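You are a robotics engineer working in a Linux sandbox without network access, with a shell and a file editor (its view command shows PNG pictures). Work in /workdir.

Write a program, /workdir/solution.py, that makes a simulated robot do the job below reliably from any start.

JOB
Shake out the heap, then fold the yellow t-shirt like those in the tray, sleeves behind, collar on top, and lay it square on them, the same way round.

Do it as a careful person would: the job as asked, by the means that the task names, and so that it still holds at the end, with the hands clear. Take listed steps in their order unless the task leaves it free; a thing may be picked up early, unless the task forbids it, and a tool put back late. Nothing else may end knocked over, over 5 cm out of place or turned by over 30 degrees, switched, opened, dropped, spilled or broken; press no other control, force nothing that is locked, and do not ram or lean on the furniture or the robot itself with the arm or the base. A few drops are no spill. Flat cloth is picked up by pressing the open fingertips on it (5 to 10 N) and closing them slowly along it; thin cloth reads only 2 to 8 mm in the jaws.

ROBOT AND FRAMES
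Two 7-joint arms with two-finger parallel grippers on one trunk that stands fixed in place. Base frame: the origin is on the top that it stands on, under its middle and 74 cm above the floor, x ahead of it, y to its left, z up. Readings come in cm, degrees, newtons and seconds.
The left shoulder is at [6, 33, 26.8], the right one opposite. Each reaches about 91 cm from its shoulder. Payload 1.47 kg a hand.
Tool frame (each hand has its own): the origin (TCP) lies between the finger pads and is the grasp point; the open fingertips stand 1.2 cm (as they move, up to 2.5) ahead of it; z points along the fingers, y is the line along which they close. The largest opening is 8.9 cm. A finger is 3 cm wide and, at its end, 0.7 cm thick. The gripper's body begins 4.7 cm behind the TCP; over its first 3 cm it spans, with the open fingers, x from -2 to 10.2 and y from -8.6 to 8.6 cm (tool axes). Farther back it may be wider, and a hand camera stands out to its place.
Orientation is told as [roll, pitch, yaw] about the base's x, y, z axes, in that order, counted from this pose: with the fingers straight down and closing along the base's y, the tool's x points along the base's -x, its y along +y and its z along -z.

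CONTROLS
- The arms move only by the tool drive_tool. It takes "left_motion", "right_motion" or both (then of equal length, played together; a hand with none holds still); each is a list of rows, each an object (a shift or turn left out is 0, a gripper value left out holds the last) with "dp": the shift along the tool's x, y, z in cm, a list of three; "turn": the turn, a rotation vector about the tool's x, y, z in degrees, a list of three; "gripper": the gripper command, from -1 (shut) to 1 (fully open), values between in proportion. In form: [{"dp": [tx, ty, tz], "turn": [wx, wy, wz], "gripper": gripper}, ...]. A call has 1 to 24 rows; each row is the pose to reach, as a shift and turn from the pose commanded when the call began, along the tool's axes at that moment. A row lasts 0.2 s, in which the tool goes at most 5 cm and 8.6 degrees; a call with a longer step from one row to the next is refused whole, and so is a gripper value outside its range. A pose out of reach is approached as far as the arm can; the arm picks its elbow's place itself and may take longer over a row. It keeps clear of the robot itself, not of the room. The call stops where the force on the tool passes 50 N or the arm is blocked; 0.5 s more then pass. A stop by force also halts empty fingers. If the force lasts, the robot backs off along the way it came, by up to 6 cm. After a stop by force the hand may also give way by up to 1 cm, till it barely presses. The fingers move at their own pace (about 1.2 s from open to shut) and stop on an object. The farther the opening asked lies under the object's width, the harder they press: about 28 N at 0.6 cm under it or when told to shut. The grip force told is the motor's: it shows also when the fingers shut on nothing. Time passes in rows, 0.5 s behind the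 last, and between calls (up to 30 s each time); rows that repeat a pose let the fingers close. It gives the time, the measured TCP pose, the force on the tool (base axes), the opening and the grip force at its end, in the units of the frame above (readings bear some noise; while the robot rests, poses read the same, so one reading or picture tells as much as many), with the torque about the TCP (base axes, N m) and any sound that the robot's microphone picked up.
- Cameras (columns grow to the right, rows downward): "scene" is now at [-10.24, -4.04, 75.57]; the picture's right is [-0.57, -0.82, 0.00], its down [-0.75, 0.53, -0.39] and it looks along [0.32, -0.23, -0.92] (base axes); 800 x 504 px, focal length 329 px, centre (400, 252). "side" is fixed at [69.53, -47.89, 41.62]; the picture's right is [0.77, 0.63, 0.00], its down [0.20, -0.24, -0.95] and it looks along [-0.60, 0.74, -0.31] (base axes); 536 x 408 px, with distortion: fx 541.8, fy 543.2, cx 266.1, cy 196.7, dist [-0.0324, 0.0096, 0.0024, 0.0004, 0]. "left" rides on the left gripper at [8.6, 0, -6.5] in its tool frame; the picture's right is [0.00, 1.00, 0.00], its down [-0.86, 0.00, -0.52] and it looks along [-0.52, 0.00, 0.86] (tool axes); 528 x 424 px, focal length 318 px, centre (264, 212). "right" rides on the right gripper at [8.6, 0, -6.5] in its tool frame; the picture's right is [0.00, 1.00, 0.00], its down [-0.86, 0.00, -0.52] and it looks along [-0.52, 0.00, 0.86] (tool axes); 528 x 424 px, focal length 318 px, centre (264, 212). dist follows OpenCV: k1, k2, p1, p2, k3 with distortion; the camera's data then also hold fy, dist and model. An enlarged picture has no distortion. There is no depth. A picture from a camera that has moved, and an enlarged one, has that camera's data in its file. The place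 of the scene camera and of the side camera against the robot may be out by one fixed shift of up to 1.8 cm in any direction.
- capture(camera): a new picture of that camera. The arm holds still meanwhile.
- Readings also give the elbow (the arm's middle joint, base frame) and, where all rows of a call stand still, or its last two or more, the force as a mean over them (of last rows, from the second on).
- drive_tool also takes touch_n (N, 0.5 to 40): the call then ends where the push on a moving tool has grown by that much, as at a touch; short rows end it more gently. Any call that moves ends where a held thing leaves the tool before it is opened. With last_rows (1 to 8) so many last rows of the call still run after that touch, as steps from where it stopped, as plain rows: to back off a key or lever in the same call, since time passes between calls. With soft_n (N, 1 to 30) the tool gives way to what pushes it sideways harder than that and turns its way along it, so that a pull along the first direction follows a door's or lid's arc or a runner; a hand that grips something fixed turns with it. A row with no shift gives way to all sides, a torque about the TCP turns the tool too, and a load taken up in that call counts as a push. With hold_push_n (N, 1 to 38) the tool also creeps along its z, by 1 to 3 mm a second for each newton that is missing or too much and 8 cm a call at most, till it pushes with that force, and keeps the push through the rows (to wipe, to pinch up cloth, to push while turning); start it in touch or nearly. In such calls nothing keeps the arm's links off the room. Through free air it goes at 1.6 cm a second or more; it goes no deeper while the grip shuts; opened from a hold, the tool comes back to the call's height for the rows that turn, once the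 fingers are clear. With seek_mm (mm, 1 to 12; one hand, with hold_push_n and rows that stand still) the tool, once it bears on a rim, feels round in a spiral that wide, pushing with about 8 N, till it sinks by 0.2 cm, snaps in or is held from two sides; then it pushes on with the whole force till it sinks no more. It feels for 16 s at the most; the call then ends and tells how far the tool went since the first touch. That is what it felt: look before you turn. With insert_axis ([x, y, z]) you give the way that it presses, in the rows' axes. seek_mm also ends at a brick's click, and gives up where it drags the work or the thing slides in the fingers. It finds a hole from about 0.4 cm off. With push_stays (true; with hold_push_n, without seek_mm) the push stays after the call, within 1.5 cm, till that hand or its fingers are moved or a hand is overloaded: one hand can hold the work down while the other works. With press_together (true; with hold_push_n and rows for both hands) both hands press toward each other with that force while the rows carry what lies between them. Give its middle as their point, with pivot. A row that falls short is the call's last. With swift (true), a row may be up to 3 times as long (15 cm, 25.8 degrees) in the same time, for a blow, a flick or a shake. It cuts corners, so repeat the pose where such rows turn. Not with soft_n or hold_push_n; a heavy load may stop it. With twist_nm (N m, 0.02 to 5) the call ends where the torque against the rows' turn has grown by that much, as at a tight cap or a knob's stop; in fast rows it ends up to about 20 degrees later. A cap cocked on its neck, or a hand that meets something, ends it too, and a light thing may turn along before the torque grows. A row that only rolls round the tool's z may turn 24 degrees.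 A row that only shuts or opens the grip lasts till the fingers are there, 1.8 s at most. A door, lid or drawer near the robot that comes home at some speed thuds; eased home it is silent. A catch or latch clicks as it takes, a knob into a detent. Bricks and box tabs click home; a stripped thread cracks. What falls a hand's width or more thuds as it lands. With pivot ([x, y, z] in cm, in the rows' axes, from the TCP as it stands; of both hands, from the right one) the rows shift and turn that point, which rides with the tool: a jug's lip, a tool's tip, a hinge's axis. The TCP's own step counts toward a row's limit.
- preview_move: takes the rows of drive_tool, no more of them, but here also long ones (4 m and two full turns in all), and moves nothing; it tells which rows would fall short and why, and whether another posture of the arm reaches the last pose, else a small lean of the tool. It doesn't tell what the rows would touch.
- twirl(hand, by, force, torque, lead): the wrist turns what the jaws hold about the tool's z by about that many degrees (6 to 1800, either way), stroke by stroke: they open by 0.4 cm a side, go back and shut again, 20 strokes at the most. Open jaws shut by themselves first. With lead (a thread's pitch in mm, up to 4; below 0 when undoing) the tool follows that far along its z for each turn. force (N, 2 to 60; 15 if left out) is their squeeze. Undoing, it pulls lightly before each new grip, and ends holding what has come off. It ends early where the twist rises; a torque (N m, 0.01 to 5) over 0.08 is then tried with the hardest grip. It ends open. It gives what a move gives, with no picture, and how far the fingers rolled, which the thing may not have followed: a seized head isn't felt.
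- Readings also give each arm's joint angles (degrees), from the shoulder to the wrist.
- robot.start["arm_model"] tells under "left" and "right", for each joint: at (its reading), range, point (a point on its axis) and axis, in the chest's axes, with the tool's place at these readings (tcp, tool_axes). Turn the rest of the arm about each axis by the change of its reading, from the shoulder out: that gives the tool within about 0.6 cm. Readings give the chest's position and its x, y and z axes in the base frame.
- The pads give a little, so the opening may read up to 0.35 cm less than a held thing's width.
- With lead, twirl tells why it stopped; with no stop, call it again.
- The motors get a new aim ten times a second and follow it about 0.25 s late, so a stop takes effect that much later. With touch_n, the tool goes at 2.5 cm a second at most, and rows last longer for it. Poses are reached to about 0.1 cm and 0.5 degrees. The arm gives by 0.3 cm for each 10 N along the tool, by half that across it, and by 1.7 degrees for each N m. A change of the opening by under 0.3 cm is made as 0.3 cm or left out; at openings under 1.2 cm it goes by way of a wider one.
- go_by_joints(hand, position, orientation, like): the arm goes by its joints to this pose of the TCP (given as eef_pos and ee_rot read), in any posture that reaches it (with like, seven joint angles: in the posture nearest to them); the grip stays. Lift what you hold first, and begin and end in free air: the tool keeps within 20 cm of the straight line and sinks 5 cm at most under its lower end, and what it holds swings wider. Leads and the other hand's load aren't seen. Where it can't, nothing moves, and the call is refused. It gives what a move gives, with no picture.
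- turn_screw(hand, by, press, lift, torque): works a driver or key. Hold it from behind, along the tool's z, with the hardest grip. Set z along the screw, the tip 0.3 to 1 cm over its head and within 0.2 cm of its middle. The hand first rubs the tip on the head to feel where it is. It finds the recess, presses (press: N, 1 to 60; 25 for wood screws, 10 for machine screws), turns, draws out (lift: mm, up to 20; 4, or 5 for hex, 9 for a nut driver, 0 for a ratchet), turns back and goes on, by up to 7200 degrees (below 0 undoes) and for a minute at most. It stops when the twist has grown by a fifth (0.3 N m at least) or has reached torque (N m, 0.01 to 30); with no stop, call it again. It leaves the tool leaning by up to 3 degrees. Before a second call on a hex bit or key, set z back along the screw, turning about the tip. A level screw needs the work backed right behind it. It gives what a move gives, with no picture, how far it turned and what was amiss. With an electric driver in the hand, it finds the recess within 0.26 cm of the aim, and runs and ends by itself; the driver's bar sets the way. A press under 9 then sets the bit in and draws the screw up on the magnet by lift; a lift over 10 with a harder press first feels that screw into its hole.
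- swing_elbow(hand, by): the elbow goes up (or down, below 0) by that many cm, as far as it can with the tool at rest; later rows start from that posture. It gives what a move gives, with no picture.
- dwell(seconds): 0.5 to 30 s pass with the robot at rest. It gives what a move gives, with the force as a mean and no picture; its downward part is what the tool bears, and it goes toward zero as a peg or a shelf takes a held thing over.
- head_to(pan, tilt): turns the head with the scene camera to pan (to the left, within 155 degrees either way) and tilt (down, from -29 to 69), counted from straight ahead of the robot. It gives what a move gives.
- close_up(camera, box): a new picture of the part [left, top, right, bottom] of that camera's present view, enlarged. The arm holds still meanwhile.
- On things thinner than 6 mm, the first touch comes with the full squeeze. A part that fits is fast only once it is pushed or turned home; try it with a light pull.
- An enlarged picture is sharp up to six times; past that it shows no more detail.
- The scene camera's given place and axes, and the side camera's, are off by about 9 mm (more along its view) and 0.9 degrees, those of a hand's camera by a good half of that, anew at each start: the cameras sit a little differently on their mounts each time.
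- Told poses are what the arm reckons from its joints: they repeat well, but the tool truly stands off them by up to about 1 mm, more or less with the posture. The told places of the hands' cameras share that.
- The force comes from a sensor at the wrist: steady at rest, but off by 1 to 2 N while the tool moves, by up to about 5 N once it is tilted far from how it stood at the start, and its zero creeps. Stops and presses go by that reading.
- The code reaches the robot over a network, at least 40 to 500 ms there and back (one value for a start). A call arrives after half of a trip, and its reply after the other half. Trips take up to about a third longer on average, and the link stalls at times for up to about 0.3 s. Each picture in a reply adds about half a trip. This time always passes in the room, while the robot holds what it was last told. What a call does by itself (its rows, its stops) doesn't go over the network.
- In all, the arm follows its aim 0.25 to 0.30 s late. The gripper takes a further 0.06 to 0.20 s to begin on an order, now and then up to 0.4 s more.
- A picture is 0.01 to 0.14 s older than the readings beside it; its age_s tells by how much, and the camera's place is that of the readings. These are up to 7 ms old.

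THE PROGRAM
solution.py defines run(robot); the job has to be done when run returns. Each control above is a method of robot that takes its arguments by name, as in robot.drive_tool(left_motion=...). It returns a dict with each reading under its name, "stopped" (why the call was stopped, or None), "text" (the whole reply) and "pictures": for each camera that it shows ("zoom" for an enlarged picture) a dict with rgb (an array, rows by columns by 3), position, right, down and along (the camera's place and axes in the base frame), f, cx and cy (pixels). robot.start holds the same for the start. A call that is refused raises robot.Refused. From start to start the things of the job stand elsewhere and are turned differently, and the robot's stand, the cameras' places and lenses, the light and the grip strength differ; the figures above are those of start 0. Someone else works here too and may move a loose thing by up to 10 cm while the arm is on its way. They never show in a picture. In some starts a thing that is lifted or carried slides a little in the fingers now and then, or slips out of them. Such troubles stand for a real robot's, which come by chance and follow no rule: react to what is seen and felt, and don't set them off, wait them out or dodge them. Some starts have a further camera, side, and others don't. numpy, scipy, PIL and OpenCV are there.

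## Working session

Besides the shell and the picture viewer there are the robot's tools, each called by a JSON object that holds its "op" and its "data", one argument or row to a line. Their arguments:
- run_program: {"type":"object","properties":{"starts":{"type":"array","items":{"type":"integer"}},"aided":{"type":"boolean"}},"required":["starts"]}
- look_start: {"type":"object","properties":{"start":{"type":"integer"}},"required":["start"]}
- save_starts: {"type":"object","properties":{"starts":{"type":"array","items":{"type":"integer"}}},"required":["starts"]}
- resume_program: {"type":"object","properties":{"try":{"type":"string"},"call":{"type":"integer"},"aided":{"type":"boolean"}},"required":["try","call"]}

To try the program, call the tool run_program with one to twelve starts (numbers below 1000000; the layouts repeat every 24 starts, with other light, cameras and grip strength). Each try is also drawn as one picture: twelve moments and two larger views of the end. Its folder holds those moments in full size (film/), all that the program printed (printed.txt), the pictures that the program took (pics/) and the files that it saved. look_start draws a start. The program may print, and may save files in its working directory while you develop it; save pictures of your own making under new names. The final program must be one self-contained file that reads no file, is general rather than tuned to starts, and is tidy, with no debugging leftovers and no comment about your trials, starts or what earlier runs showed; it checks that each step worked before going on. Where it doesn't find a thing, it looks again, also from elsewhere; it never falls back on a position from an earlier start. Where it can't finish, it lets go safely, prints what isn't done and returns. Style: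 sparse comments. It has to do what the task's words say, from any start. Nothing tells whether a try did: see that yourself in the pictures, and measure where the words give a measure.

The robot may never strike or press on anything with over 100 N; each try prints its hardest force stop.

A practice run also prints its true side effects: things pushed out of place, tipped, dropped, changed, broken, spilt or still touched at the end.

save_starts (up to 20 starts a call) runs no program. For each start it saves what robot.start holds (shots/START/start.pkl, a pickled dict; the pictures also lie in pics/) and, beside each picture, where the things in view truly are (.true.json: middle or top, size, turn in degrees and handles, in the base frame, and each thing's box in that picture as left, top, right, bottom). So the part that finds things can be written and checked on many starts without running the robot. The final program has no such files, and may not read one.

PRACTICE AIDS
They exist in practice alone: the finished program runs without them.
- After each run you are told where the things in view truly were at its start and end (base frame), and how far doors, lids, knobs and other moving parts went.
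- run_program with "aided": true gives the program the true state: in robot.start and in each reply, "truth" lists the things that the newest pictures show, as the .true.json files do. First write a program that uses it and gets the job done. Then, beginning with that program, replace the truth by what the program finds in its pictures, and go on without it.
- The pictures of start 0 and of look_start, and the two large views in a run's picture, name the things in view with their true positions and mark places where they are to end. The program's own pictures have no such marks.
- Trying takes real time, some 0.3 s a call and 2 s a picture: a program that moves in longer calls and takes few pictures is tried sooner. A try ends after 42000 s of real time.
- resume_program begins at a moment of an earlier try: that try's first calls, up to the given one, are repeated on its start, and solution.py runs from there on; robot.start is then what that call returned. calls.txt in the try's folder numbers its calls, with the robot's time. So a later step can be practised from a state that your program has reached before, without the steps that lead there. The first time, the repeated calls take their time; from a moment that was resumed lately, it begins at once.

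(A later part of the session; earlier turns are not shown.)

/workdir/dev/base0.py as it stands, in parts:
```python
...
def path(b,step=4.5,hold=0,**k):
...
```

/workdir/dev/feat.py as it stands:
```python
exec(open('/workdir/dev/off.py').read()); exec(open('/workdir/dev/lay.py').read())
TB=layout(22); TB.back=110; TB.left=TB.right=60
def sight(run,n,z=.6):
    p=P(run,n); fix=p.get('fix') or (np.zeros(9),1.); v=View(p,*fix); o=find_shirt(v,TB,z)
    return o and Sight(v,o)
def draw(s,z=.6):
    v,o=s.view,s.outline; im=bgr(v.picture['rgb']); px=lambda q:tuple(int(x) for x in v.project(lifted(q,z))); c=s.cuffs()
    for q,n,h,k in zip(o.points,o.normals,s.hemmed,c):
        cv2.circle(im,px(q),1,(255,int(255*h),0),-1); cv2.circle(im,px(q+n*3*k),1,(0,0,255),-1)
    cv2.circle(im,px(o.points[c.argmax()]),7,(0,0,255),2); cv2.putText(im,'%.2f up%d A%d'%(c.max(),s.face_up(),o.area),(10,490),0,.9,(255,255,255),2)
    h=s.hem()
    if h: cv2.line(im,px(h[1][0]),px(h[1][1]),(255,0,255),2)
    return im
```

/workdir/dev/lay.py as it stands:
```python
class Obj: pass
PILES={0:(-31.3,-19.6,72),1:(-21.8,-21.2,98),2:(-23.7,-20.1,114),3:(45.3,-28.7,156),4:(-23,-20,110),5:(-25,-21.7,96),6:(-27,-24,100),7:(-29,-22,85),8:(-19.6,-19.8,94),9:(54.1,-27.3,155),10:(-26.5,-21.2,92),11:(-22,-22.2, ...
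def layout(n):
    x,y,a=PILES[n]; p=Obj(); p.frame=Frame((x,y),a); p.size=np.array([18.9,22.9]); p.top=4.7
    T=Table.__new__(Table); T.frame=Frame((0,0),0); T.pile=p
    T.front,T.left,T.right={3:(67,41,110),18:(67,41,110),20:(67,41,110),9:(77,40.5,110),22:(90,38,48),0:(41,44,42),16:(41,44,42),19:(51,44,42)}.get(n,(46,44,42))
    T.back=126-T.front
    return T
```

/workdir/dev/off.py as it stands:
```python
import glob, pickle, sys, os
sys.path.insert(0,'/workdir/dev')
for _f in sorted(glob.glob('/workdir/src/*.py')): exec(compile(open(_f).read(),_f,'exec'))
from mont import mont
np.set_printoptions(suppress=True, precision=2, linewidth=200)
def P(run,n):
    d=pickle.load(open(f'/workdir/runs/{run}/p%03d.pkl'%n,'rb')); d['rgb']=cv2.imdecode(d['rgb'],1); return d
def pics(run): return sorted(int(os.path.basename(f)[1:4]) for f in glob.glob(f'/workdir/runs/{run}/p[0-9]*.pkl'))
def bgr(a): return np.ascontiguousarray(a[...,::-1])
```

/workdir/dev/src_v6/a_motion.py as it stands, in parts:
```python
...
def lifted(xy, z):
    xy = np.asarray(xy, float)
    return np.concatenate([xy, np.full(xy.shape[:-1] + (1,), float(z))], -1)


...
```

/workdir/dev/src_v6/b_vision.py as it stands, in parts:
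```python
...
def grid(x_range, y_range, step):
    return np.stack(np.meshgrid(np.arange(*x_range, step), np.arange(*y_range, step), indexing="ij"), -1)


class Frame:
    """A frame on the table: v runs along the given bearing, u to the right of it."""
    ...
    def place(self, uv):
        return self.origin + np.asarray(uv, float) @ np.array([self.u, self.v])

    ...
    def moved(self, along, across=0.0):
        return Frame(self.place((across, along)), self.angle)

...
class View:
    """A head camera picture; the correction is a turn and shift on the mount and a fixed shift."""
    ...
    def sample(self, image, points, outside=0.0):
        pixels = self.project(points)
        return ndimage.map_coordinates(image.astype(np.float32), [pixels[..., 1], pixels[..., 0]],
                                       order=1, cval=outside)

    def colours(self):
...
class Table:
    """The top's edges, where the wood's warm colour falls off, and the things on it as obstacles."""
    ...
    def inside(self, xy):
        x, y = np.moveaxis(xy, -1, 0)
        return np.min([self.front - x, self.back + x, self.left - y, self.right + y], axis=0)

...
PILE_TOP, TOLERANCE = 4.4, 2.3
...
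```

```bash
cd /workdir && cat > dev/gm.py <<'E'
exec(open('/workdir/dev/feat.py').read())
import re
ring0=grid((-24,24),(-26,26),0.5).reshape(-1,2)
for pre in sys.argv[1:]:
  for d in sorted(glob.glob('/workdir/runs/'+pre+'*'),key=lambda x:int(x.split('start')[1])):
    r=os.path.basename(d); T=None; out=[]; mv=[]
    for l in open(d+'/log.txt'):
        if l[0]=='#':
            n=int(l.split()[0][1:])
            if T and ' capture ' in l:
                p=P(r,n); v=View(p,*p['fix']); g=v.colours()['green']
                def cnt(F):
                    q=F.place(ring0[(np.abs(ring0)-pile.size/2).max(1)>2.5]); q=q[T.inside(q)>3]
                    return int(np.sum(v.sample(g,lifted(q,PILE_TOP))>.5)/4)
                out.append((cnt(pile.frame),n)); mv.append(cnt(pile.frame.moved(0,5)))
            continue
        f=[float(x) for x in re.findall(r'-?\d+\.?\d*',l)]
        if l.startswith('pile '): pile=Obj(); pile.frame=Frame(f[:2],f[2]); pile.size=np.array(f[3:5])
        if l.startswith('table '): T=Table.__new__(Table); T.front,T.back,T.left,T.right=f[:4]
    print(r,sorted(out)[-3:],mv[-5:],flush=True)
E
timeout 550 python3 dev/gm.py 035 039 040
```

```text
035_start289 [(0, 172), (0, 174), (0, 200)] [30, 39, 0, 0, 0]
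035_start290 [(0, 169), (0, 171), (0, 197)] [25, 26, 22, 8, 0]
035_start292 [(0, 158), (0, 160), (0, 186)] [39, 28, 1, 0, 0]
035_start293 [(0, 173), (0, 175), (0, 202)] [11, 25, 0, 0, 0]
035_start295 [(0, 175), (0, 177), (0, 204)] [16, 33, 16, 4, 0]
035_start298 [(0, 172), (0, 174), (0, 200)] [26, 31, 0, 0, 0]
035_start299 [(0, 311), (0, 313), (0, 339)] [34, 37, 34, 26, 1]
035_start301 [(0, 173), (0, 175), (0, 201)] [23, 30, 0, 0, 0]
035_start302 [(0, 173), (0, 175), (0, 201)] [40, 39, 17, 9, 7]
035_start305 [(0, 169), (0, 171), (0, 197)] [24, 33, 0, 16, 0]
035_start307 [(0, 172), (0, 174), (0, 200)] [40, 36, 0, 0, 0]
035_start309 [(0, 308), (0, 312), (0, 314)] [0, 39, 39, 28, 37]
039_start336 [(0, 163), (0, 165), (0, 192)] [24, 38, 0, 0, 0]
039_start339 [(0, 165), (0, 170), (0, 172)] [9, 10, 28, 5, 3]
039_start342 [(0, 161), (0, 163), (0, 189)] [20, 30, 2, 0, 0]
039_start344 [(0, 174), (0, 176), (0, 202)] [43, 39, 2, 13, 1]
039_start345 [(0, 129), (0, 131), (0, 156)] [35, 35, 35, 35, 0]
039_start348 [(0, 164), (0, 166), (0, 192)] [44, 37, 39, 31, 1]
039_start351 [(0, 163), (0, 165), (0, 191)] [25, 31, 0, 0, 3]
039_start352 [(0, 141), (0, 143), (0, 150)] [49, 49, 49, 49, 49]
039_start354 [(0, 148), (0, 150), (0, 175)] [30, 30, 2, 15, 0]
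039_start356 [(0, 159), (0, 165), (0, 167)] [7, 14, 33, 8, 15]
039_start358 [(0, 174), (0, 176), (0, 201)] [32, 32, 32, 31, 0]
039_start359 [(0, 174), (0, 176), (0, 202)] [32, 31, 0, 0, 0]
040_start360 [(0, 175), (0, 177), (0, 204)] [36, 44, 0, 0, 0]
040_start363 [(0, 130), (0, 132), (0, 157)] [35, 35, 34, 34, 0]
040_start366 [(0, 176), (0, 178), (0, 204)] [19, 33, 0, 0, 0]
040_start367 [(0, 299), (0, 301), (0, 327)] [39, 36, 0, 0, 1]
040_start371 [(0, 174), (0, 176), (0, 202)] [45, 36, 33, 27, 2]
040_start375 [(0, 360), (0, 362), (0, 366)] [28, 29, 30, 18, 6]
040_start376 [(0, 185), (0, 187), (0, 213)] [43, 44, 30, 23, 0]
040_start378 [(0, 130), (0, 132), (0, 157)] [27, 27, 18, 0, 0]
040_start379 [(0, 176), (0, 178), (0, 204)] [39, 31, 21, 4, 0]
040_start380 [(0, 130), (0, 132), (0, 158)] [28, 24, 25, 23, 0]
040_start381 [(0, 176), (0, 178), (0, 204)] [52, 39, 39, 33, 0]
040_start387 [(0, 131), (0, 133), (0, 158)] [27, 27, 27, 27, 0]
```

```bash
cd /workdir && wc -l src/*.py && cat src/d_job.py
```

```text
  405 src/a_motion.py
  406 src/b_vision.py
  276 src/c_moves.py
  420 src/d_job.py
 1507 total
AIMS = [(0, 62), (155, 69), (-155, 69), (75, 66), (-75, 66)]
ROUNDS = 4
HALF_FOLD, ROUNDED_EDGES = 39.0, 1.0
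HEM_ZONE, SLEEVE_ZONE = (0, 8), (24, 44)


def aims_at(xy):
    """The head's aims, the likeliest for this place first."""
    return sorted(AIMS[:3], key=lambda aim: abs(wrap(aim[0] - bearing(xy)))) + AIMS[3:]


class Job:
    """Each stage looks at the shirt, then either finds its goal reached or makes one move toward it."""

    def __init__(self, robot):
        self.arms = Arms(robot)
        self.head, self.hands = Head(self.arms), Handler(self.arms)
        self.behind, self.sighted = False, set()
        self.table = self.ground = self.spreading = self.folding = self.shirt = None
        self.shaken, self.missed = False, []
        globals()["FIX"] = lambda: (self.head.correction, self.head.gains)  # DEV

    def face(self, behind, hands=HANDS):
        """Takes the hands to the front or the back, where the camera is first matched to the fingertips."""
        self.arms.park(behind, hands)
        if behind in self.sighted:
            return
        self.sighted.add(behind)
        for x, y in ((-30, 15), (-50, 9)) if behind else ((34, 26), (52, 9)):
            goals = {hand: pose((x, y * SIDE[hand]), 14, azimuth(hand, (x, y * SIDE[hand])), (0, 35 * SIDE[hand]))
                     for hand in hands}
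            self.arms.follow(self.arms.route({hand: swing(hand, self.arms.tip(hand), goal, 3)
                                              for hand, goal in goals.items()}).stages[0], 6.0)
            self.head.look(*aims_at((x, y))[0])
            for hand in hands:
                self.head.sight_fingertips(hand)
        print("calib", np.round(self.head.correction, 3).tolist(), len(self.head.sightings), np.abs(self.head.misses(self.head.correction)).max())  # DEV
        self.arms.park(behind, hands)

    def find_pile(self, near):
        for aim in aims_at(near):
            rough = find_pile(self.head.look(*aim), PILE_TOP)
            if rough and self.head.shows(rough.outline.points):
                pile = find_pile(self.head.zoom(lifted(rough.outline.points, PILE_TOP), 6), PILE_TOP)
                if pile:
                    pile.size += ROUNDED_EDGES
                    print("pile", pile.frame.origin, pile.frame.angle, pile.size)  # DEV
                    return pile
        raise GiveUp("the pile in the tray was not found")

    def survey(self):
        self.arms.park(False)
        self.head.look()
        self.head.balance_white()
        front = self.head.wide
        near = self.find_pile((1, 0)).frame.origin
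        self.behind = bool(near[0] < 5)
        self.face(self.behind)
        self.table = Table(self.head.view(front), self.head.look(*AIMS[1]) if self.behind else None)
        self.table.pile = self.find_pile(near)
        self.ground = Ground(self.table, self.behind)
        self.spreading, self.folding = self.ground.folding_places()
        print("table", self.table.front, self.table.back, self.table.left, self.table.right, "place", self.folding.origin, self.folding.angle)  # DEV
        return True

    def see(self, z=0.6, near=None):
        for aim in aims_at(self.spreading.origin if near is None else near):
            rough = find_shirt(self.head.look(*aim), self.table, z)
            if rough and self.head.shows(rough.points):
                view = self.head.zoom(lifted(rough.points, z), 4)
                print("SEE")  # DEV
                return Sight(view, find_shirt(view, self.table, z) or rough)
        raise GiveUp("the yellow shirt was not found on the table")

    def take(self, sight, *moves, margin=-4):
        def confirm():
            if sight.has_moved(self.head.look(*self.head.aim), self.table):
                raise Setback("the shirt has been moved")
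        return self.hands.take(moves, margin, confirm)

    def best_cuff(self, sight, hand, weights=1.0):
        """The score and grip of the edge that is most like a cuff, among those that suit the hand."""
        points = sight.outline.points
        fingers = points + np.multiply.outer((-2.5, 2.5), sight.outline.outward(1.5))
        open_ground = (self.table.clear(fingers).min(0) > 2) & (self.table.inside(points) > 1)
        radius = length(points - SHOULDER[hand][:2])
        scores = (sight.cuffs() + 0.01) * weights * open_ground * np.interp(radius, (16, 23, 69, 80), (0.01, 1, 1, 0.01))
        for point in self.missed:
            scores *= np.interp(length(points - point), (4, 6), (0.4, 1))
        if not open_ground.any():
            raise Spoilt("no edge of the shirt lies free")
        print("cuff", hand, scores.max(), sight.edge(scores.argmax()))  # DEV
        return scores.max(), Grip(*sight.edge(scores.argmax()))

    def draw_out(self, sight):
        """Lifts the shirt by a cuff and lays it out on the working side; gives the hand, which keeps its hold."""
        lead, other = self.ground.sides
        hand = other if self.best_cuff(sight, other)[0] > 1.3 * self.best_cuff(sight, lead)[0] else lead
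        if (sight.outline.centre[0] < -3) != self.behind:
            self.face(not self.behind, [hand])
            sight = self.see(near=sight.outline.centre)
        _, grip = self.best_cuff(sight, hand)
        self.missed.append(grip.point)
        lift, lay = self.take(sight, dragging(hand, grip, self.ground.dragging_line(hand)))
        self.hands.carry(lift, 7.0)
        self.missed.clear()
        self.hands.carry(lay, 5.0)
        return hand

    def stretch_and_shake(self):
        """Shakes the shirt out between both hands and lays it down."""
        def hanger(limit=99.0, slack=0.0):
            points = {hand: self.arms.tip(hand)[XY] for hand in self.ground.sides}
            width = min(length(np.subtract(*points.values())) - slack, limit)
            return Hanger(points, width, 30, self.spreading.moved(35))

        loose = hanger(limit=39)
        self.hands.carry(*self.hands.ways(loose.lift(-17)), 6.0)
        self.hands.carry(*self.hands.ways(hanger().ways([(loose.goal.moved(-17), loose.height, 54)])), touch_n=3.5)
        taut = hanger(slack=2.5)
        print("span", taut.width + 2.5)  # DEV
        shake, lay = self.hands.ways(taut.shake(-17), taut.lay(-1))
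        self.hands.carry(shake, 13.0)
        self.hands.carry(lay, 5.0)

    def far_cuff(self, sight, held):
        """Weights for the outline of a trailing shirt: its free cuff is at the far end, on the side of the print."""
        points, chest = sight.outline.points, sight.chest_print()
        far = length(points - held)
        weights = np.interp(far.max() - far, (2.5, 7, 20), (1, 0.15, 0.01))
        if len(chest) > 1:
            line = Frame(held, bearing(sight.outline.centre - held))
            side = np.clip(line.local(chest.mean(0))[0] / 3, -1, 1)
            weights *= np.interp(side * line.local(points)[:, 0], (-5, -1), (0.2, 1))
        return weights

    def hang_by_cuffs(self, sight):
        """Ends with the hem in view. If a corner of the hem was taken instead, the other cuff comes to lie free."""
        first = self.draw_out(sight)
        second = OTHER[first]
        wipes = {hand: 5 * side * self.spreading.u for hand, side in self.ground.sides.items()}
        sight = self.see()
        _, grip = self.best_cuff(sight, second, self.far_cuff(sight, self.arms.tip(first)[XY]))
        for _ in range(2):
            self.take(sight, Move({second: grip}))
            self.stretch_and_shake()
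            held = [self.arms.tip(hand)[XY] for hand in (first, second)]
            self.hands.release({second: wipes[second]}, 3.2)
            self.arms.park(self.behind, [second])
            sight = self.see()
            distances = [length(sight.outline.points - point) for point in held]
            score, grip = self.best_cuff(sight, second, (distances[0] > 25) & (distances[1] > 12))
            if sight.hem_side() or score < 0.6:
                break
        self.hands.release({first: wipes[first]}, 3.2)

    def hang_by_hem(self, sight, hem, ends):
        """Shakes the shirt out by its hem and lays it face down, or crosswise if the hands have to change over."""
        def move(order, goal, trail=1):
            held = dict(zip(self.ground.sides, order))
            goal = Frame(goal.moved(1.5).origin, goal.angle + 180 * (trail < 0))
            hanger = Hanger({hand: grip.point for hand, grip in held.items()}, length(ends[1] - ends[0]) - 4.2, 42, goal)
            return Move(held, hanger.lift(20 * trail), hanger.shake(20 * trail), hanger.lay(trail))

        grips = [Grip(sight.edge_near(end - 2.4 * side * hem.u)[0], -hem.v) for end, side in zip(ends, (-1, 1))]
        grips = grips[::-1] if sight.face_up() else grips
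        goal = self.spreading
        if abs(wrap(between(grips[0].point, grips[1].point).angle - self.ground.angle)) < 110:
            moves = [move(grips, goal)]
        else:
            goal = self.ground.turning_place()
            moves = [move(grips[::-1], goal, trail) for trail in (0.75, -0.75)]
        lift, shake, lay = self.take(sight, *moves)
        self.shirt, self.shaken = None, False
        self.hands.carry(lift, 6.0)
        self.hands.carry(shake, 13.0)
        self.hands.carry(lay)
        self.hands.release({hand: -2.5 * goal.v for hand in HANDS})
        self.shirt, self.shaken = goal, goal is self.spreading

    def lies_flat(self, sight):
        frame = sight.fit(self.shirt, BODY)
        misfit, sleeves = sight.misfit(frame, BODY), [sight.extent(frame, side, *SLEEVE_ZONE) for side in (-1, 1)]
        print("flat", frame.origin, frame.angle, misfit.mean(), misfit.max(), sleeves, sight.face_up())  # DEV
        if misfit.mean() < 1.5:
            self.shirt = frame
        return (misfit.mean() < 0.6 and misfit.max() < 3 and min(sleeves) > 16.5 and not sight.face_up()
                and length(frame.place(BODY) - self.spreading.place(BODY)).max() < 7)

    def shake_out(self):
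        sight = self.see()
        if self.shaken and self.lies_flat(sight):
            return True
        hem = sight.hem(self.shirt)
        print("hem", hem and hem[1].tolist(), sight.face_up())  # DEV
        if hem and self.table.clear(hem[1] - 2 * hem[0].v).min() > 0:
            try:
                return self.hang_by_hem(sight, *hem)
            except OutOfReach:
                pass
        self.shirt, self.shaken = None, False
        return self.hang_by_cuffs(sight)

    def crease(self):
        return self.table.pile.size[0] / 2 - 0.1

    def follow_shirt(self, sight):
        """Refits the shirt's frame to those of its edges that are not folded in."""
        model = [BODY[np.abs(BODY[:, 0]) < self.crease() - 1]]
        model += [BODY[side * BODY[:, 0] > 15] for side in (-1, 1) if sight.extent(self.shirt, side, 15, 22) > 14]
        self.shirt = sight.fit(self.shirt, np.vstack(model), 3.0)
        misfit = sight.misfit(self.shirt, model[0])
        print("fit", self.shirt.origin, self.shirt.angle, misfit.mean(), misfit.max(), np.array([[sight.extent(self.shirt, s, *b) for b in ((0, 5), (10, 20), (24, 32), (32, 44))] for s in (-1, 1)]).round(1).tolist())  # DEV
        if misfit.mean() > 1.0:
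            raise Spoilt("the shirt has lost its shape")

    def side_grips(self, sight, side):
        """Grips on the sleeve and beside the hem, as far as these still lie out."""
        shirt, grips = self.shirt, []
        u, v = sight.outermost(shirt, side, *SLEEVE_ZONE)
        if u > self.crease() + 3:
            edge, normal = sight.edge_near(shirt.place((side * u, np.clip(v - 2, 31, 33.5) if u > 16.4 else v)))
            grips.append(Grip(edge, normal + 0.5 * side * shirt.u, 1.6))
        u = sight.extent(shirt, side, 2.5, 4.5)
        if grips and u > self.crease() + 4:
            grips.append(Grip(shirt.place((side * u, 3.5)), side * shirt.u, 1.9))
        return grips

    def fold_side(self, sight, side, grips):
        """Folds with both hands if they reach, else with the nearer one, the sleeve first."""
        def arcs(shirt, points, raised=0.7):
            ways = {}
            for hand, point in points.items():
                u, v = shirt.local(point)
                end = shirt.place((side * (2 * crease + (0.4 if v > 20 else -1.6) - raised / 10) - u, v))
                ways[hand] = fold_arc(point, end, 2.5 if v > 20 else 1.9, raised)
            return ways

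        def move(hands):
            held = dict(zip(hands, grips))
            if not draw:
                return Move(held, arcs(shirt, {hand: grip.point for hand, grip in held.items()}))
            ways = {hand: drawing(grip.point, draw * side * shirt.u + along * shirt.v) for hand, grip in held.items()}
            ends = {hand: way[-1][XY] for hand, way in ways.items()}
            return Move(held, ways, arcs(shirt.moved(0, side * draw), ends, DRAW_HEIGHT))

        shirt, crease, stages = self.shirt, self.crease(), None
        draw, along = shirt.local(self.folding.origin) * (side, 1)
        draw, along = min(draw, DRAW + 2) * (draw > 4), np.clip(along + 1.5, -2, 2)
        if len(grips) == 2:
            with contextlib.suppress(OutOfReach):
                stages = self.take(sight, move(HANDS), move(HANDS[::-1]), margin=-2 if draw else 1.5)
        if not stages:
            draw = 0
            stages = self.take(sight, *(move([hand]) for hand in HANDS))
        print("side", side, list(stages[0]), [shirt.local(g.point) for g in grips], draw, crease)  # DEV
        self.shirt = shirt.moved(0, side * draw)
        self.hands.carry(stages[0])
        if draw:
            trailing_edges = shirt.local(sight.outline.points[::4])
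            trailing_edges = trailing_edges[np.abs(side * trailing_edges[:, 0] + 6) < 11]
            self.shirt = self.see().fit(self.shirt, trailing_edges, 3.0)
            print("drawn", shirt.local(self.shirt.origin), self.shirt.angle - shirt.angle)  # DEV
            points = {hand: self.arms.tip(hand)[XY] for hand in HANDS}
            self.hands.carry(*self.hands.ways(arcs(self.shirt, points, DRAW_HEIGHT)))
        self.hands.release({hand: -3.5 * side * shirt.u for hand in stages[0]})

    def fold_corner(self, sight, side):
        """Folds in a corner of the hem that did not follow the sleeve."""
        shirt = self.shirt
        u, v = sight.outermost(shirt, side, *HEM_ZONE)
        grip = Grip(*sight.edge_near(shirt.place((side * u, v + 2.5))), 1.9)
        grip.opening += 1
        arc = fold_arc(grip.point, shirt.place((side * (2 * self.crease() - 14.8), 3.2)), 1.9,
                       turn=wrap(bearing(side * shirt.u) - bearing(grip.normal)))
        ways, = self.take(sight, *(Move({hand: grip}, {hand: arc}) for hand in HANDS))
        print("corner", side, u, v, list(ways))  # DEV
        self.hands.carry(ways)
        self.hands.release({hand: -3.5 * side * shirt.u for hand in ways})

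    def fold_sides(self):
        sight = self.see()
        self.follow_shirt(sight)
        first = int(np.sign(self.spreading.local(self.folding.origin)[0]))
        for side in (first, -first):
            grips = self.side_grips(sight, side)
            if grips:
                return self.fold_side(sight, side, grips)
            waist = sight.extent(self.shirt, side, 15, 22)
            if sight.extent(self.shirt, side, *HEM_ZONE) > min(waist, self.crease()) + 1.2:
                return self.fold_corner(sight, side)
        return True

    def fold_in_half(self):
        sight = self.see(1.2)
        if Packet(sight.outline, self.shirt.angle).is_like(self.table.pile):
            return True
        self.follow_shirt(sight)
        shirt = self.shirt
        grips = {hand: Grip(shirt.place((side * (sight.extent(shirt, side, 1, 6) - 2.6), 0)), -shirt.v, 2.6, 8)
                 for hand, side in self.ground.sides.items()}
        shoulders = [side * sight.extent(shirt, side, 30, 42) for side in (-1, 1)]
        apart = length(np.subtract(*(grip.point for grip in grips.values())))
        apart = np.clip(np.ptp(shoulders) - 5.2, apart - 1.5, apart)
        arcs = {hand: fold_arc(grips[hand].point, shirt.place((np.mean(shoulders) + side * apart / 2, 2.6 + HALF_FOLD)), 3)
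                for hand, side in self.ground.sides.items()}
        self.hands.carry(*self.take(sight, Move(grips, arcs)))
        self.hands.release({hand: 2.5 * shirt.v for hand in grips})

    def stack(self):
        """Takes the packet at its fold and lays it over onto the pile, which brings the collar on top."""
        pile = self.table.pile = self.find_pile(self.table.pile.frame.origin)
        sight = self.see(1.2)
        packet = Packet(sight.outline, self.shirt.angle)
        if not packet.is_like(pile):
            raise Spoilt("the folded shirt has come apart")
        fold = packet.frame.moved(-packet.size[1] / 2)
        grips = {hand: Grip(fold.place((side * (sight.extent(fold, side, 1, 6) - 2.4), 0)), -fold.v, 4, 8, 0.9)
                 for hand, side in self.ground.sides.items()}
        points = {hand: grip.point for hand, grip in grips.items()}
        goal = Frame(pile.frame.place((0, 4 - pile.size[1] / 2)), pile.frame.angle + 180)
        hanger = Hanger(points, length(np.subtract(*points.values())), 20.5, goal)
        peel, lay = self.take(sight, Move(grips, hanger.peel(-hanger.drop), hanger.lay(-1, PILE_TOP + 2.1)))
        print("stack end", [w[-1] for w in lay.values()])  # DEV
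        if min(self.arms.width(hand) for hand in HANDS) < 0.5:
            self.hands.release({hand: -2 * fold.v for hand in HANDS}, 3.2)
            raise Setback("not all layers are in the fingers")
        self.hands.carry(peel)
        self.hands.carry(lay, 2.5)
        self.hands.release({hand: 3 * goal.v for hand in grips})
        return True

    def pat_down(self):
        pile = self.table.pile
        self.arms.park(self.behind)
        for place in ((0, 1), (-4.5, -8), (4.5, -8)):
            with contextlib.suppress(OutOfReach):
                self.hands.pat(pile.frame.place(place), pile.frame.angle, PILE_TOP)
        self.arms.park(self.behind)
        return True

    def inspect(self):
        pile = self.table.pile
        laid = self.see(PILE_TOP + 2, pile.frame.origin).on_pile(pile)
        local = pile.frame.local(laid.outline.points)
        edges = np.array([-local.min(0), local.max(0)]) - pile.size / 2
        print("edges", edges.ravel(), laid.frame.angle - pile.frame.angle, laid.size, laid.fill)  # DEV
        if np.abs(edges).max() > TOLERANCE or abs(wrap(laid.frame.angle - pile.frame.angle)) > 9 or not laid.is_like(pile):
            raise Spoilt("the shirt does not lie square on the pile")
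        return True

    def clear_pile(self):
        """Takes the shirt back to the table if it lies on the pile, pinching it well away from the tray's rim."""
        pile = self.table.pile
        outline = self.see(PILE_TOP + 2, pile.frame.origin).outline
        spots = pile.frame.place(grid((-4, 5), (-6, 7), 2.0).reshape(-1, 2))
        depths = -outline.outside(spots)
        if depths.max() < 1.5:
            return True
        grip = Grip(spots[depths.argmax()] + 2 * pile.frame.v, pile.frame.v, 3.5, 0, PILE_TOP + 1.5)
        lift, lay = self.hands.take([dragging(hand, grip, self.ground.dragging_line(hand)) for hand in HANDS], -4)
        self.hands.carry(lift, 7.0)
        self.hands.carry(lay, 5.0)
        self.hands.release({hand: (0, 0) for hand in lay}, 3.2)

    def let_go(self):
        """Lays down whatever hangs from the hands, then opens and lifts them."""
        hanging = [hand for hand in self.ground.sides if self.hands.holds(hand) and self.arms.tip(hand)[Z] > 10][:1] \
            if self.ground else []
        for hand in sorted(HANDS, key=lambda hand: hand in hanging):
            with contextlib.suppress(Setback):
                if hand in hanging:
                    tip, line = self.arms.tip(hand), self.ground.dragging_line(hand)
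                    turn = azimuth(hand, line.place((0, DIAGONAL / 2))) - tip[HEADING]
                    self.arms.park(self.behind, [OTHER[hand]])
                    for ways in self.hands.ways(*trailing(hand, pose(tip, tip[Z], 0), line, turn)):
                        self.arms.follow(ways, 6.0)
            with contextlib.suppress(Setback):
                if self.hands.holds(hand) or self.arms.tip(hand)[Z] < 10:
                    self.hands.release({hand: (0, 0)})

    def complete(self, stage, moves):
        for _ in range(moves + 1):
            print("STAGE", stage.__name__)  # DEV
            try:
                if stage():
                    return
            except Setback as setback:
                print(f"Trying again: {setback}.")
                self.let_go()
            self.arms.park(self.behind)
            checkpoint(self, stage)  # DEV
        raise Spoilt("a step failed again and again")

    def work(self):
        self.complete(self.survey, 2)
        stages = [(self.clear_pile, 3), (self.shake_out, 10), (self.fold_sides, 7), (self.fold_in_half, 3),
                  (self.stack, 3), (self.pat_down, 1), (self.inspect, 0)]
        for first in [1] + [0] * (ROUNDS - 1):
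            try:
                for stage, moves in stages[first:]:
                    if skip(stage): continue  # DEV
                    self.complete(stage, moves)
                return
            except Spoilt as spoilt:
                print(f"Starting over: {spoilt}.")
                restart(self)  # DEV
                self.shaken = False
        raise GiveUp("the shirt would not fold neatly")


def run(robot):
    job = Job(robot)
    try:
        job.work()
        print("The shirt is folded and lies on the pile.")
    except (GiveUp, Spoilt, robot.Refused) as reason:
        job.let_go()
        job.arms.park(job.behind)
        print(f"The shirt is not neatly folded on the pile: {reason}.")
```

```bash
cd /workdir && cat src/a_motion.py
```

```text
"""Shake out a heaped t-shirt, fold it and stack it on the pile in the tray.

Units are cm, degrees and newtons, in the robot's base frame.
"""
import contextlib
import itertools
import re

import cv2
import numpy as np
from scipy import ndimage
from scipy.optimize import least_squares
from scipy.spatial import cKDTree
from scipy.spatial.transform import Rotation

HANDS = ("left", "right")
OTHER = {"left": "right", "right": "left"}
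SIDE = {"left": 1, "right": -1}
SHOULDER = {hand: np.array([6.0, 33.0 * SIDE[hand], 26.8]) for hand in HANDS}
UPPER_ARM, FOREARM, WRIST_OFFSET, HAND_LENGTH = 29.8, 35.1, 7.6, 24.7
FULL_OPENING = 8.9
TOOL_DOWN = np.diag([-1.0, 1.0, -1.0])

# A pose is [x, y, z, heading of the tool's x, lean of the wrist to x and to y, opening].
XY, Z, HEADING, LEAN, OPENING = slice(0, 2), 2, 3, slice(4, 6), 6


class Setback(Exception):
    """A step did not work; the job can go on from a fresh look."""


class OutOfReach(Setback):
    """The arms cannot do a move; nothing has been moved."""


class Spoilt(Exception):
    """The shirt has to be shaken out again."""


class GiveUp(Exception):
    """The job cannot be finished."""


def unit(vector):
    vector = np.asarray(vector, float)
    return vector / np.maximum(np.linalg.norm(vector, axis=-1, keepdims=True), 1e-9)


def length(vector):
    return np.linalg.norm(vector, axis=-1)


def direction(angle):
    return np.stack([np.cos(np.radians(angle)), np.sin(np.radians(angle))], -1)


def bearing(vector):
    vector = np.asarray(vector, float)
    return np.degrees(np.arctan2(vector[..., 1], vector[..., 0]))


def wrap(angle):
    return (angle + 180) % 360 - 180


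def lifted(xy, z):
    xy = np.asarray(xy, float)
    return np.concatenate([xy, np.full(xy.shape[:-1] + (1,), float(z))], -1)


def pose(xy, z, heading, lean=(0, 0), opening=0.0):
    return np.array([xy[0], xy[1], z, heading, lean[0], lean[1], opening], float)


def altered(base, xy=None, z=None, heading=None, lean=None, opening=None):
    result = base.copy()
    for index, value in ((XY, xy), (Z, z), (HEADING, heading), (LEAN, lean), (OPENING, opening)):
        if value is not None:
            result[index] = value
    return result


def tool_axes(poses):
    lean = np.radians(length(poses[..., LEAN]))[..., None]
    tool_z = -np.concatenate([np.sin(lean) * unit(poses[..., LEAN]), np.cos(lean)], -1)
    tool_x = unit(np.cross(tool_z, lifted(direction(poses[..., HEADING] + 90), 0)))
    return np.stack([tool_x, np.cross(tool_z, tool_x), tool_z], -1)


def tip_reach(opening):
    """How far the fingertips stand ahead of the TCP."""
    return 5.5 * np.sqrt(1 - (opening / 11 - 0.164) ** 2) - 3.0


def at_tips(poses, sign=1):
    """Poses of the TCP as poses of the point between the fingertips, or back with sign -1."""
    result = np.array(poses, float)
    result[..., :3] += sign * tip_reach(result[..., OPENING:]) * tool_axes(result)[..., 2]
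    return result


def azimuth(hand, xy):
    """Bearing from the shoulder, continuous on the way through the robot's middle."""
    inward = -70 * SIDE[hand]
    return wrap(bearing(np.asarray(xy)[..., :2] - SHOULDER[hand][:2]) - inward) + inward


def rest_pose(hand, behind=False):
    x, y, z = (-20, 27, 34) if behind else (30, 50, 24)
    return pose((x, y * SIDE[hand]), z, azimuth(hand, (x, y * SIDE[hand])), opening=3.0)


def swing(hand, start, goal, count=6):
    """Way points from start to goal round the arm's own column, tucked in where they pass the mast."""
    def polar(at):
        return np.r_[azimuth(hand, at), length(at[XY] - SHOULDER[hand][:2]), at[2:]]

    knots, marks = [polar(start), polar(goal)], [0, 1]
    behind = [abs(knot[0]) > 105 for knot in knots]
    if behind[0] != behind[1]:
        turns = [knot[HEADING] - knot[0] for knot in knots]
        for share, angle in zip((1 / 3, 2 / 3), (135, 75) if behind[0] else (75, 135)):
            angle *= -SIDE[hand]
            knots.insert(-1, pose((angle, 19.5), max(start[Z], goal[Z]), angle + np.interp(share, (0, 1), turns),
                                  opening=goal[OPENING]))
        marks = np.linspace(0, 1, 4)
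    way = np.stack([np.interp(np.linspace(0, 1, count + 1)[1:], marks, column) for column in np.transpose(knots)], -1)
    way[:, XY] = SHOULDER[hand][:2] + way[:, 1:2] * direction(way[:, 0])
    return list(way)


def subdivide(ways, step, turn):
    """Cuts the hands' ways (start included) into common rows."""
    ways = {hand: np.array(way) for hand, way in ways.items()}
    need = 1e-3
    for way in ways.values():
        change = np.diff(way, axis=0)
        axes = tool_axes(way[:-1] + np.multiply.outer(np.linspace(0, 1, 13), change))
        cosines = (np.sum(axes[1:] * axes[:-1], axis=(-1, -2)) - 1) / 2
        angle = 12 * np.degrees(np.arccos(np.clip(cosines, -1, 1))).max(0)
        need = np.maximum(need, np.maximum(length(change[:, :3]) / step, angle / turn))
    marks = np.concatenate([i + np.arange(1, n + 1) / n for i, n in enumerate(np.ceil(need))])
    return {hand: np.stack([np.interp(marks, np.arange(len(way)), column) for column in way.T], -1)
            for hand, way in ways.items()}


def arm_spheres(hand, poses):
    """A rough sphere model of the arm with its elbow up, and its margin to the joint limits."""
    axes = tool_axes(poses)
    tool_x, tool_y, tool_z = axes[..., 0], axes[..., 1], axes[..., 2]
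    tcp, shoulder = poses[:, :3], SHOULDER[hand]
    top = tcp - HAND_LENGTH * tool_z
    outward = unit((top - shoulder) * (1, 1, 0))
    across = np.cross((0, 0, 1), outward)
    offset = unit(np.cross(across, tool_z))
    for _ in range(2):
        wrist = top + WRIST_OFFSET * offset
        span = length(wrist - shoulder)[:, None]
        line = unit(wrist - shoulder)
        foot = np.clip((span ** 2 + UPPER_ARM ** 2 - FOREARM ** 2) / (2 * span), -29, 29)
        up = unit(np.cross(line, across))
        elbow = shoulder + foot * line + np.sqrt(UPPER_ARM ** 2 - foot ** 2) * up
        forearm = unit(elbow - wrist)
        forearm = unit(forearm + 0.23 * np.cross(across, forearm))
        offset = unit(forearm - tool_z * np.sum(forearm * tool_z, -1, keepdims=True) + 0.1 * offset)
    roll = np.degrees(np.arccos(np.clip(-np.sum(offset * tool_x, -1), -1, 1)))
    roll = np.maximum(roll, np.abs(poses[:, HEADING] - azimuth(hand, top)) - 30)
    bend = np.degrees(np.arccos(np.clip(-np.sum(forearm * tool_z, -1), -1, 1)))
    downward = np.degrees(np.arcsin(np.clip(np.sum(np.cross(forearm, across) * tool_z, -1), -1, 1)))
    limits = np.min([span[:, 0] - 12.5, 64.5 - span[:, 0], (172 - roll) / 6, (bend - 10) / 3,
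                     downward / 3 + 1, (200 - np.abs(azimuth(hand, top))) / 3], axis=0)
    body = tcp - 8 * tool_z
    spheres = [(tcp, 2.5), (body + 4 * tool_y, 3.5), (body - 4 * tool_y, 3.5),
               (body + 10 * tool_x, 2.8), (tcp - 16 * tool_z, 4.5), (top, 5), (wrist, 5.5)]
    spheres += [(wrist + share * (elbow - wrist), 5.5) for share in (0.25, 0.5, 0.75, 1)]
    spheres += [((elbow + shoulder) / 2, 7)]
    return np.stack([np.c_[centre, np.full(len(poses), radius)] for centre, radius in spheres], 1), limits


MAST = np.array([(0, 0, 2, 4.8), (3, 0, 8, 3), (-7, 0, 6, 4), (-12.2, 0, 76.5, 6)]
                + [(np.interp(z, (12, 28, 42, 56, 70), (-0.4, -5, -7.3, -6.9, -13.4)), 0, z,
                    np.interp(z, (12, 28, 42, 56, 70), (1.4, 2.3, 0.1, 6.2, 3.1))) for z in range(12, 70, 5)])
MAST_BERTH = np.outer((0, 0, 0, 0, 0, -0.9, 2.2, 2, -0.7, -1, 5.5, 0), (0, 0, 0, 1))
COLUMNS = {hand: np.array([(*SHOULDER[hand][:2], z, r) for z, r in ((2, 6.5), (10, 6), (18, 6), (27, 9))])
           for hand in HANDS}
LEANS = np.vstack([(0, 0)] + [size * direction(np.arange(count) * 360 / count)
                              for size, count in ((9, 8), (18, 12), (28, 12), (42, 12), (60, 12))])


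def gap(spheres, others):
    spheres, others = spheres[..., :, None, :].astype(np.float32), others[..., None, :, :].astype(np.float32)
    apart = np.sqrt(sum((spheres[..., axis] - others[..., axis]) ** 2 for axis in range(3)))
    return (apart - spheres[..., 3] - others[..., 3]).min(axis=(-1, -2))


def arm_room(hand, poses):
    """The arm's spheres, and its least room in cm to the trunk, the table and the joint limits."""
    spheres, limits = arm_spheres(hand, poses.reshape(-1, 7))
    height = (spheres[:, 1:, 2] - spheres[:, 1:, 3]).min(1)
    room = np.min([limits, 2 * height - 3, gap(spheres + MAST_BERTH, MAST), gap(spheres, COLUMNS[OTHER[hand]]),
                   gap(spheres[:, :6], COLUMNS[hand])], axis=0)
    return spheres.reshape(poses.shape[:-1] + (-1, 4)), room.reshape(poses.shape[:-1])


def cheapest_chain(costs, changes):
    total, trail = costs[0], []
    for cost in costs[1:]:
        trail.append((total + changes).argmin(1))
        total = (total + changes).min(1) + cost
    chain = [total.argmin()]
    for before in trail[::-1]:
        chain.append(before[chain[-1]])
    return chain[::-1]


class Posture:
    """The leans open to one hand along a way of its fingertips; the first pose is kept as it is."""

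    def __init__(self, hand, tips):
        options = np.repeat(np.array(tips)[:, None], len(LEANS), 1)
        pinching = (options[..., Z] < 4) & (options[..., OPENING] > 3.5)
        closing = direction(options[..., HEADING] + 90)
        rocking = np.sum(closing * LEANS, -1)
        options[..., LEAN] += LEANS - (pinching * np.clip(rocking, -7, 7))[..., None] * closing
        self.options = at_tips(options.reshape(-1, 7), -1).reshape(options.shape)
        self.spheres, self.room = arm_room(hand, self.options)
        askew = pinching * ((rocking / 13) ** 4 + (length(LEANS) / 30) ** 4)
        self.unfit = askew > 3.5
        self.effort = length(LEANS) / 60 + (length(LEANS) / 60) ** 2 + askew + 12 * self.unfit
        self.effort[0, 1:] = 1e6
        self.doubt = 1.5 * pinching[:, :1]

    def choose(self, other=None):
        room = self.room if other is None else np.minimum(self.room, gap(self.spheres, other[:, None]))
        costs = self.effort + np.maximum(3 + self.doubt - room, 0) ** 2 / 2
        self.chain = np.arange(len(costs)), cheapest_chain(costs, (length(LEANS - LEANS[:, None]) / 25) ** 2)
        self.way, self.margins, self.cost = self.options[self.chain], room[self.chain], costs[self.chain][1:].sum()
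        return self.spheres[self.chain]

    def distrust(self, index):
        """Asks for more room round a pose that the arm turned out not to reach."""
        self.doubt[max(index - 1, 1):index + 2] += 2
        self.effort[index, self.chain[1][index]] += 10


class Route:
    """Ways for the hands' postures, cut into stages, with the tools leant so that the arms keep clear."""

    def __init__(self, starts, postures, counts):
        self.starts, self.postures, self.counts = starts, postures, counts
        spheres = {hand: postures[hand].choose() if hand in postures else arm_room(hand, starts[hand][None])[0]
                   for hand in HANDS}
        for hand in [*postures, *postures][:2 * len(postures) - 1]:
            spheres[hand] = postures[hand].choose(spheres[OTHER[hand]])
        cuts = np.cumsum([1, *counts])
        self.ways = {hand: posture.way for hand, posture in postures.items()}
        self.stages = [{hand: list(way[start:end]) for hand, way in self.ways.items()}
                       for start, end in zip(cuts, cuts[1:])]
        self.margin = min(posture.margins[1:].min() for posture in postures.values())
        self.cost = sum(posture.cost for posture in postures.values())

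    def resembles(self, other):
        return self.ways.keys() == other.ways.keys() and self.counts == other.counts and all(
            np.median(length(way[:, :4] - other.ways[hand][:, :4])) < 10 for hand, way in self.ways.items())

    def replanned(self):
        return Route(self.starts, self.postures, self.counts)

    def landmarks(self, count):
        """The indices of the poses that best describe the route."""
        points = np.hstack([way[:, :6] * (1, 1, 1, 0.15, 0.4, 0.4) for way in self.ways.values()])
        kept = list(range(len(points)))
        while len(kept) > count + 1:
            before, at, after = points[kept[:-2]], points[kept[1:-1]], points[kept[2:]]
            del kept[1 + np.argmin(length(at - before) + length(after - at) - 0.9 * length(after - before))]
        return kept[1:]


class Arms:
    """Moves the hands along ways, which are lists of poses, one list a hand."""

    def __init__(self, robot):
        self.robot = robot
        self.state = robot.start
        self.opening = {hand: self.width(hand) for hand in HANDS}

    def call(self, name, **arguments):
        reply = getattr(self.robot, name)(**arguments)
        if "left_eef_pos" in reply:
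            self.state = reply
        return reply

    def width(self, hand):
        return self.state[hand + "_width"]

    def force(self, hand):
        return np.array(self.state[hand + "_ft_force"], float)

    def at(self, hand):
        """The commanded pose: the measured one less what the arm gives under its load."""
        turn = Rotation.from_euler("xyz", self.state[hand + "_ee_rot"], degrees=True)
        axes = turn.as_matrix() @ TOOL_DOWN
        position = np.array(self.state[hand + "_eef_pos"]) - 0.025 * self.force(hand)
        lean = unit(-axes[:2, 2]) * np.degrees(np.arccos(np.clip(-axes[2, 2], -1, 1)))
        near = azimuth(hand, position) + SIDE[hand] * self.state[hand + "_joint angles"][6]
        return pose(position, position[2], near + wrap(bearing(axes[:, 0]) - near), lean, self.opening[hand])

    def motions(self, rows):
        result = {}
        for hand, poses in rows.items():
            start = self.at(hand)
            frame = tool_axes(start)
            shifts = (poses[:, :3] - start[:3]) @ frame
            turns = Rotation.from_matrix(frame.T @ tool_axes(poses)).as_rotvec(degrees=True)
            grips = np.clip(2 * poses[:, OPENING] / FULL_OPENING - 1, -1, 1)
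            result[hand + "_motion"] = [{"dp": dp.tolist(), "turn": turn.tolist(), "gripper": float(grip)}
                                        for dp, turn, grip in zip(shifts, turns, grips)]
        return result

    def follow(self, ways, step=4.0, **options):
        """Step is the travel a row; longer ones are run swiftly. A row that falls short is skipped."""
        if step > 4.2:
            options["swift"] = True
        skips = 0
        while any(len(way) for way in ways.values()):
            rows = subdivide({hand: [self.at(hand), *way] for hand, way in ways.items()},
                             step, min(2.2 * step, 22) if step > 4.2 else 7.0)
            total = len(next(iter(rows.values())))
            count = -(-total // -(-total // 24))
            try:
                reply = self.call("drive_tool", **self.motions({hand: rows[hand][:count] for hand in rows}), **options)
            except self.robot.Refused as refusal:
                raise Setback(f"a move was refused: {refusal}")
            short = re.search(r"out of reach[^:]*: row (\d+)", reply["text"])
            if short and int(short[1]) < count:
                count, skips = int(short[1]), skips + 1
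            self.opening.update({hand: poses[count - 1, OPENING] for hand, poses in rows.items()})
            if reply["stopped"] and "touch_n" in options:
                return
            if reply["stopped"] or skips > 6:
                raise Setback(reply["stopped"] or "the way is out of reach")
            ways = {hand: poses[count:] for hand, poses in rows.items()}
        if any(length(self.at(hand)[XY] - poses[-1, XY]) > 2 for hand, poses in rows.items()):
            raise Setback("a hand did not arrive")

    def vetted(self, route, tries=6):
        """The route, replanned till the robot's own preview finds it in reach, or None."""
        for _ in range(tries):
            route = route.replanned()
            marks = route.landmarks(24)
            try:
                reply = self.call("preview_move", **self.motions({hand: way[marks] for hand, way in route.ways.items()}))
            except self.robot.Refused:
                return route if route.margin > 0 else None
            short = re.findall(r"(left|right) hand would fall short: row (\d+)", reply["text"])
            if not short:
                return route
            for hand, row in short:
                print("short", hand, marks[int(row) - 1], route.ways[hand][marks[int(row) - 1]], route.postures[hand].margins[marks[int(row) - 1]])  # DEV
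                route.postures[hand].distrust(marks[int(row) - 1])
        return None

    def poses(self):
        return {hand: self.at(hand) for hand in HANDS}

    def tip(self, hand):
        return at_tips(self.at(hand))

    def route(self, tips):
        postures = {hand: Posture(hand, [self.tip(hand), *way]) for hand, way in tips.items()}
        return Route(self.poses(), postures, [len(next(iter(tips.values())))])

    def park(self, behind, hands=HANDS):
        """Takes the hands out of the camera's way, elbows up and wrists unwound."""
        goals = {hand: rest_pose(hand, behind) for hand in hands}
        far = [hand for hand in hands if length(self.at(hand)[:4] - goals[hand][:4]) > 3]
        while far:
            ways = {hand: swing(hand, self.tip(hand), at_tips(goals[hand])) for hand in far}
            route = self.route(ways)
            if route.margin < 2:
                route = max([route] + [self.route({hand: ways[hand]}) for hand in far], key=lambda r: r.margin)
            try:
                self.follow(route.stages[0], 9.0)
            except Setback:
                pass
            far = [hand for hand in far if hand not in route.stages[0]]
        for hand, goal in goals.items():
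            angles = self.state[hand + "_joint angles"]
            if max(abs(angles[2]), abs(angles[4])) > 25 or length(self.at(hand)[:4] - goal[:4]) > 10:
                self.go_by_joints(hand, goal, (-SIDE[hand] * goal[HEADING], -35, 0, 140, 0, 75, 0))

    def spare_mast(self, hand):
        """Swings the elbow of an arm that reaches past the mast away from it."""
        angles = np.array(self.state[hand + "_joint angles"])
        turn = min(angles[2] + 12, 158 - angles[0])
        if angles[0] > 90 and abs(self.state[hand + "_elbow"][1]) < 27.5 and turn > 8:
            self.go_by_joints(hand, self.at(hand), angles + turn * np.array([1, 0, -1, 0, 0, 0, 0]))

    def go_by_joints(self, hand, goal, like):
        orientation = Rotation.from_matrix(tool_axes(goal) @ TOOL_DOWN).as_euler("xyz", degrees=True)
        with contextlib.suppress(self.robot.Refused):
            self.call("go_by_joints", hand=hand, position=goal[:3].tolist(), orientation=orientation.tolist(),
                      like=[float(angle) for angle in like])
```

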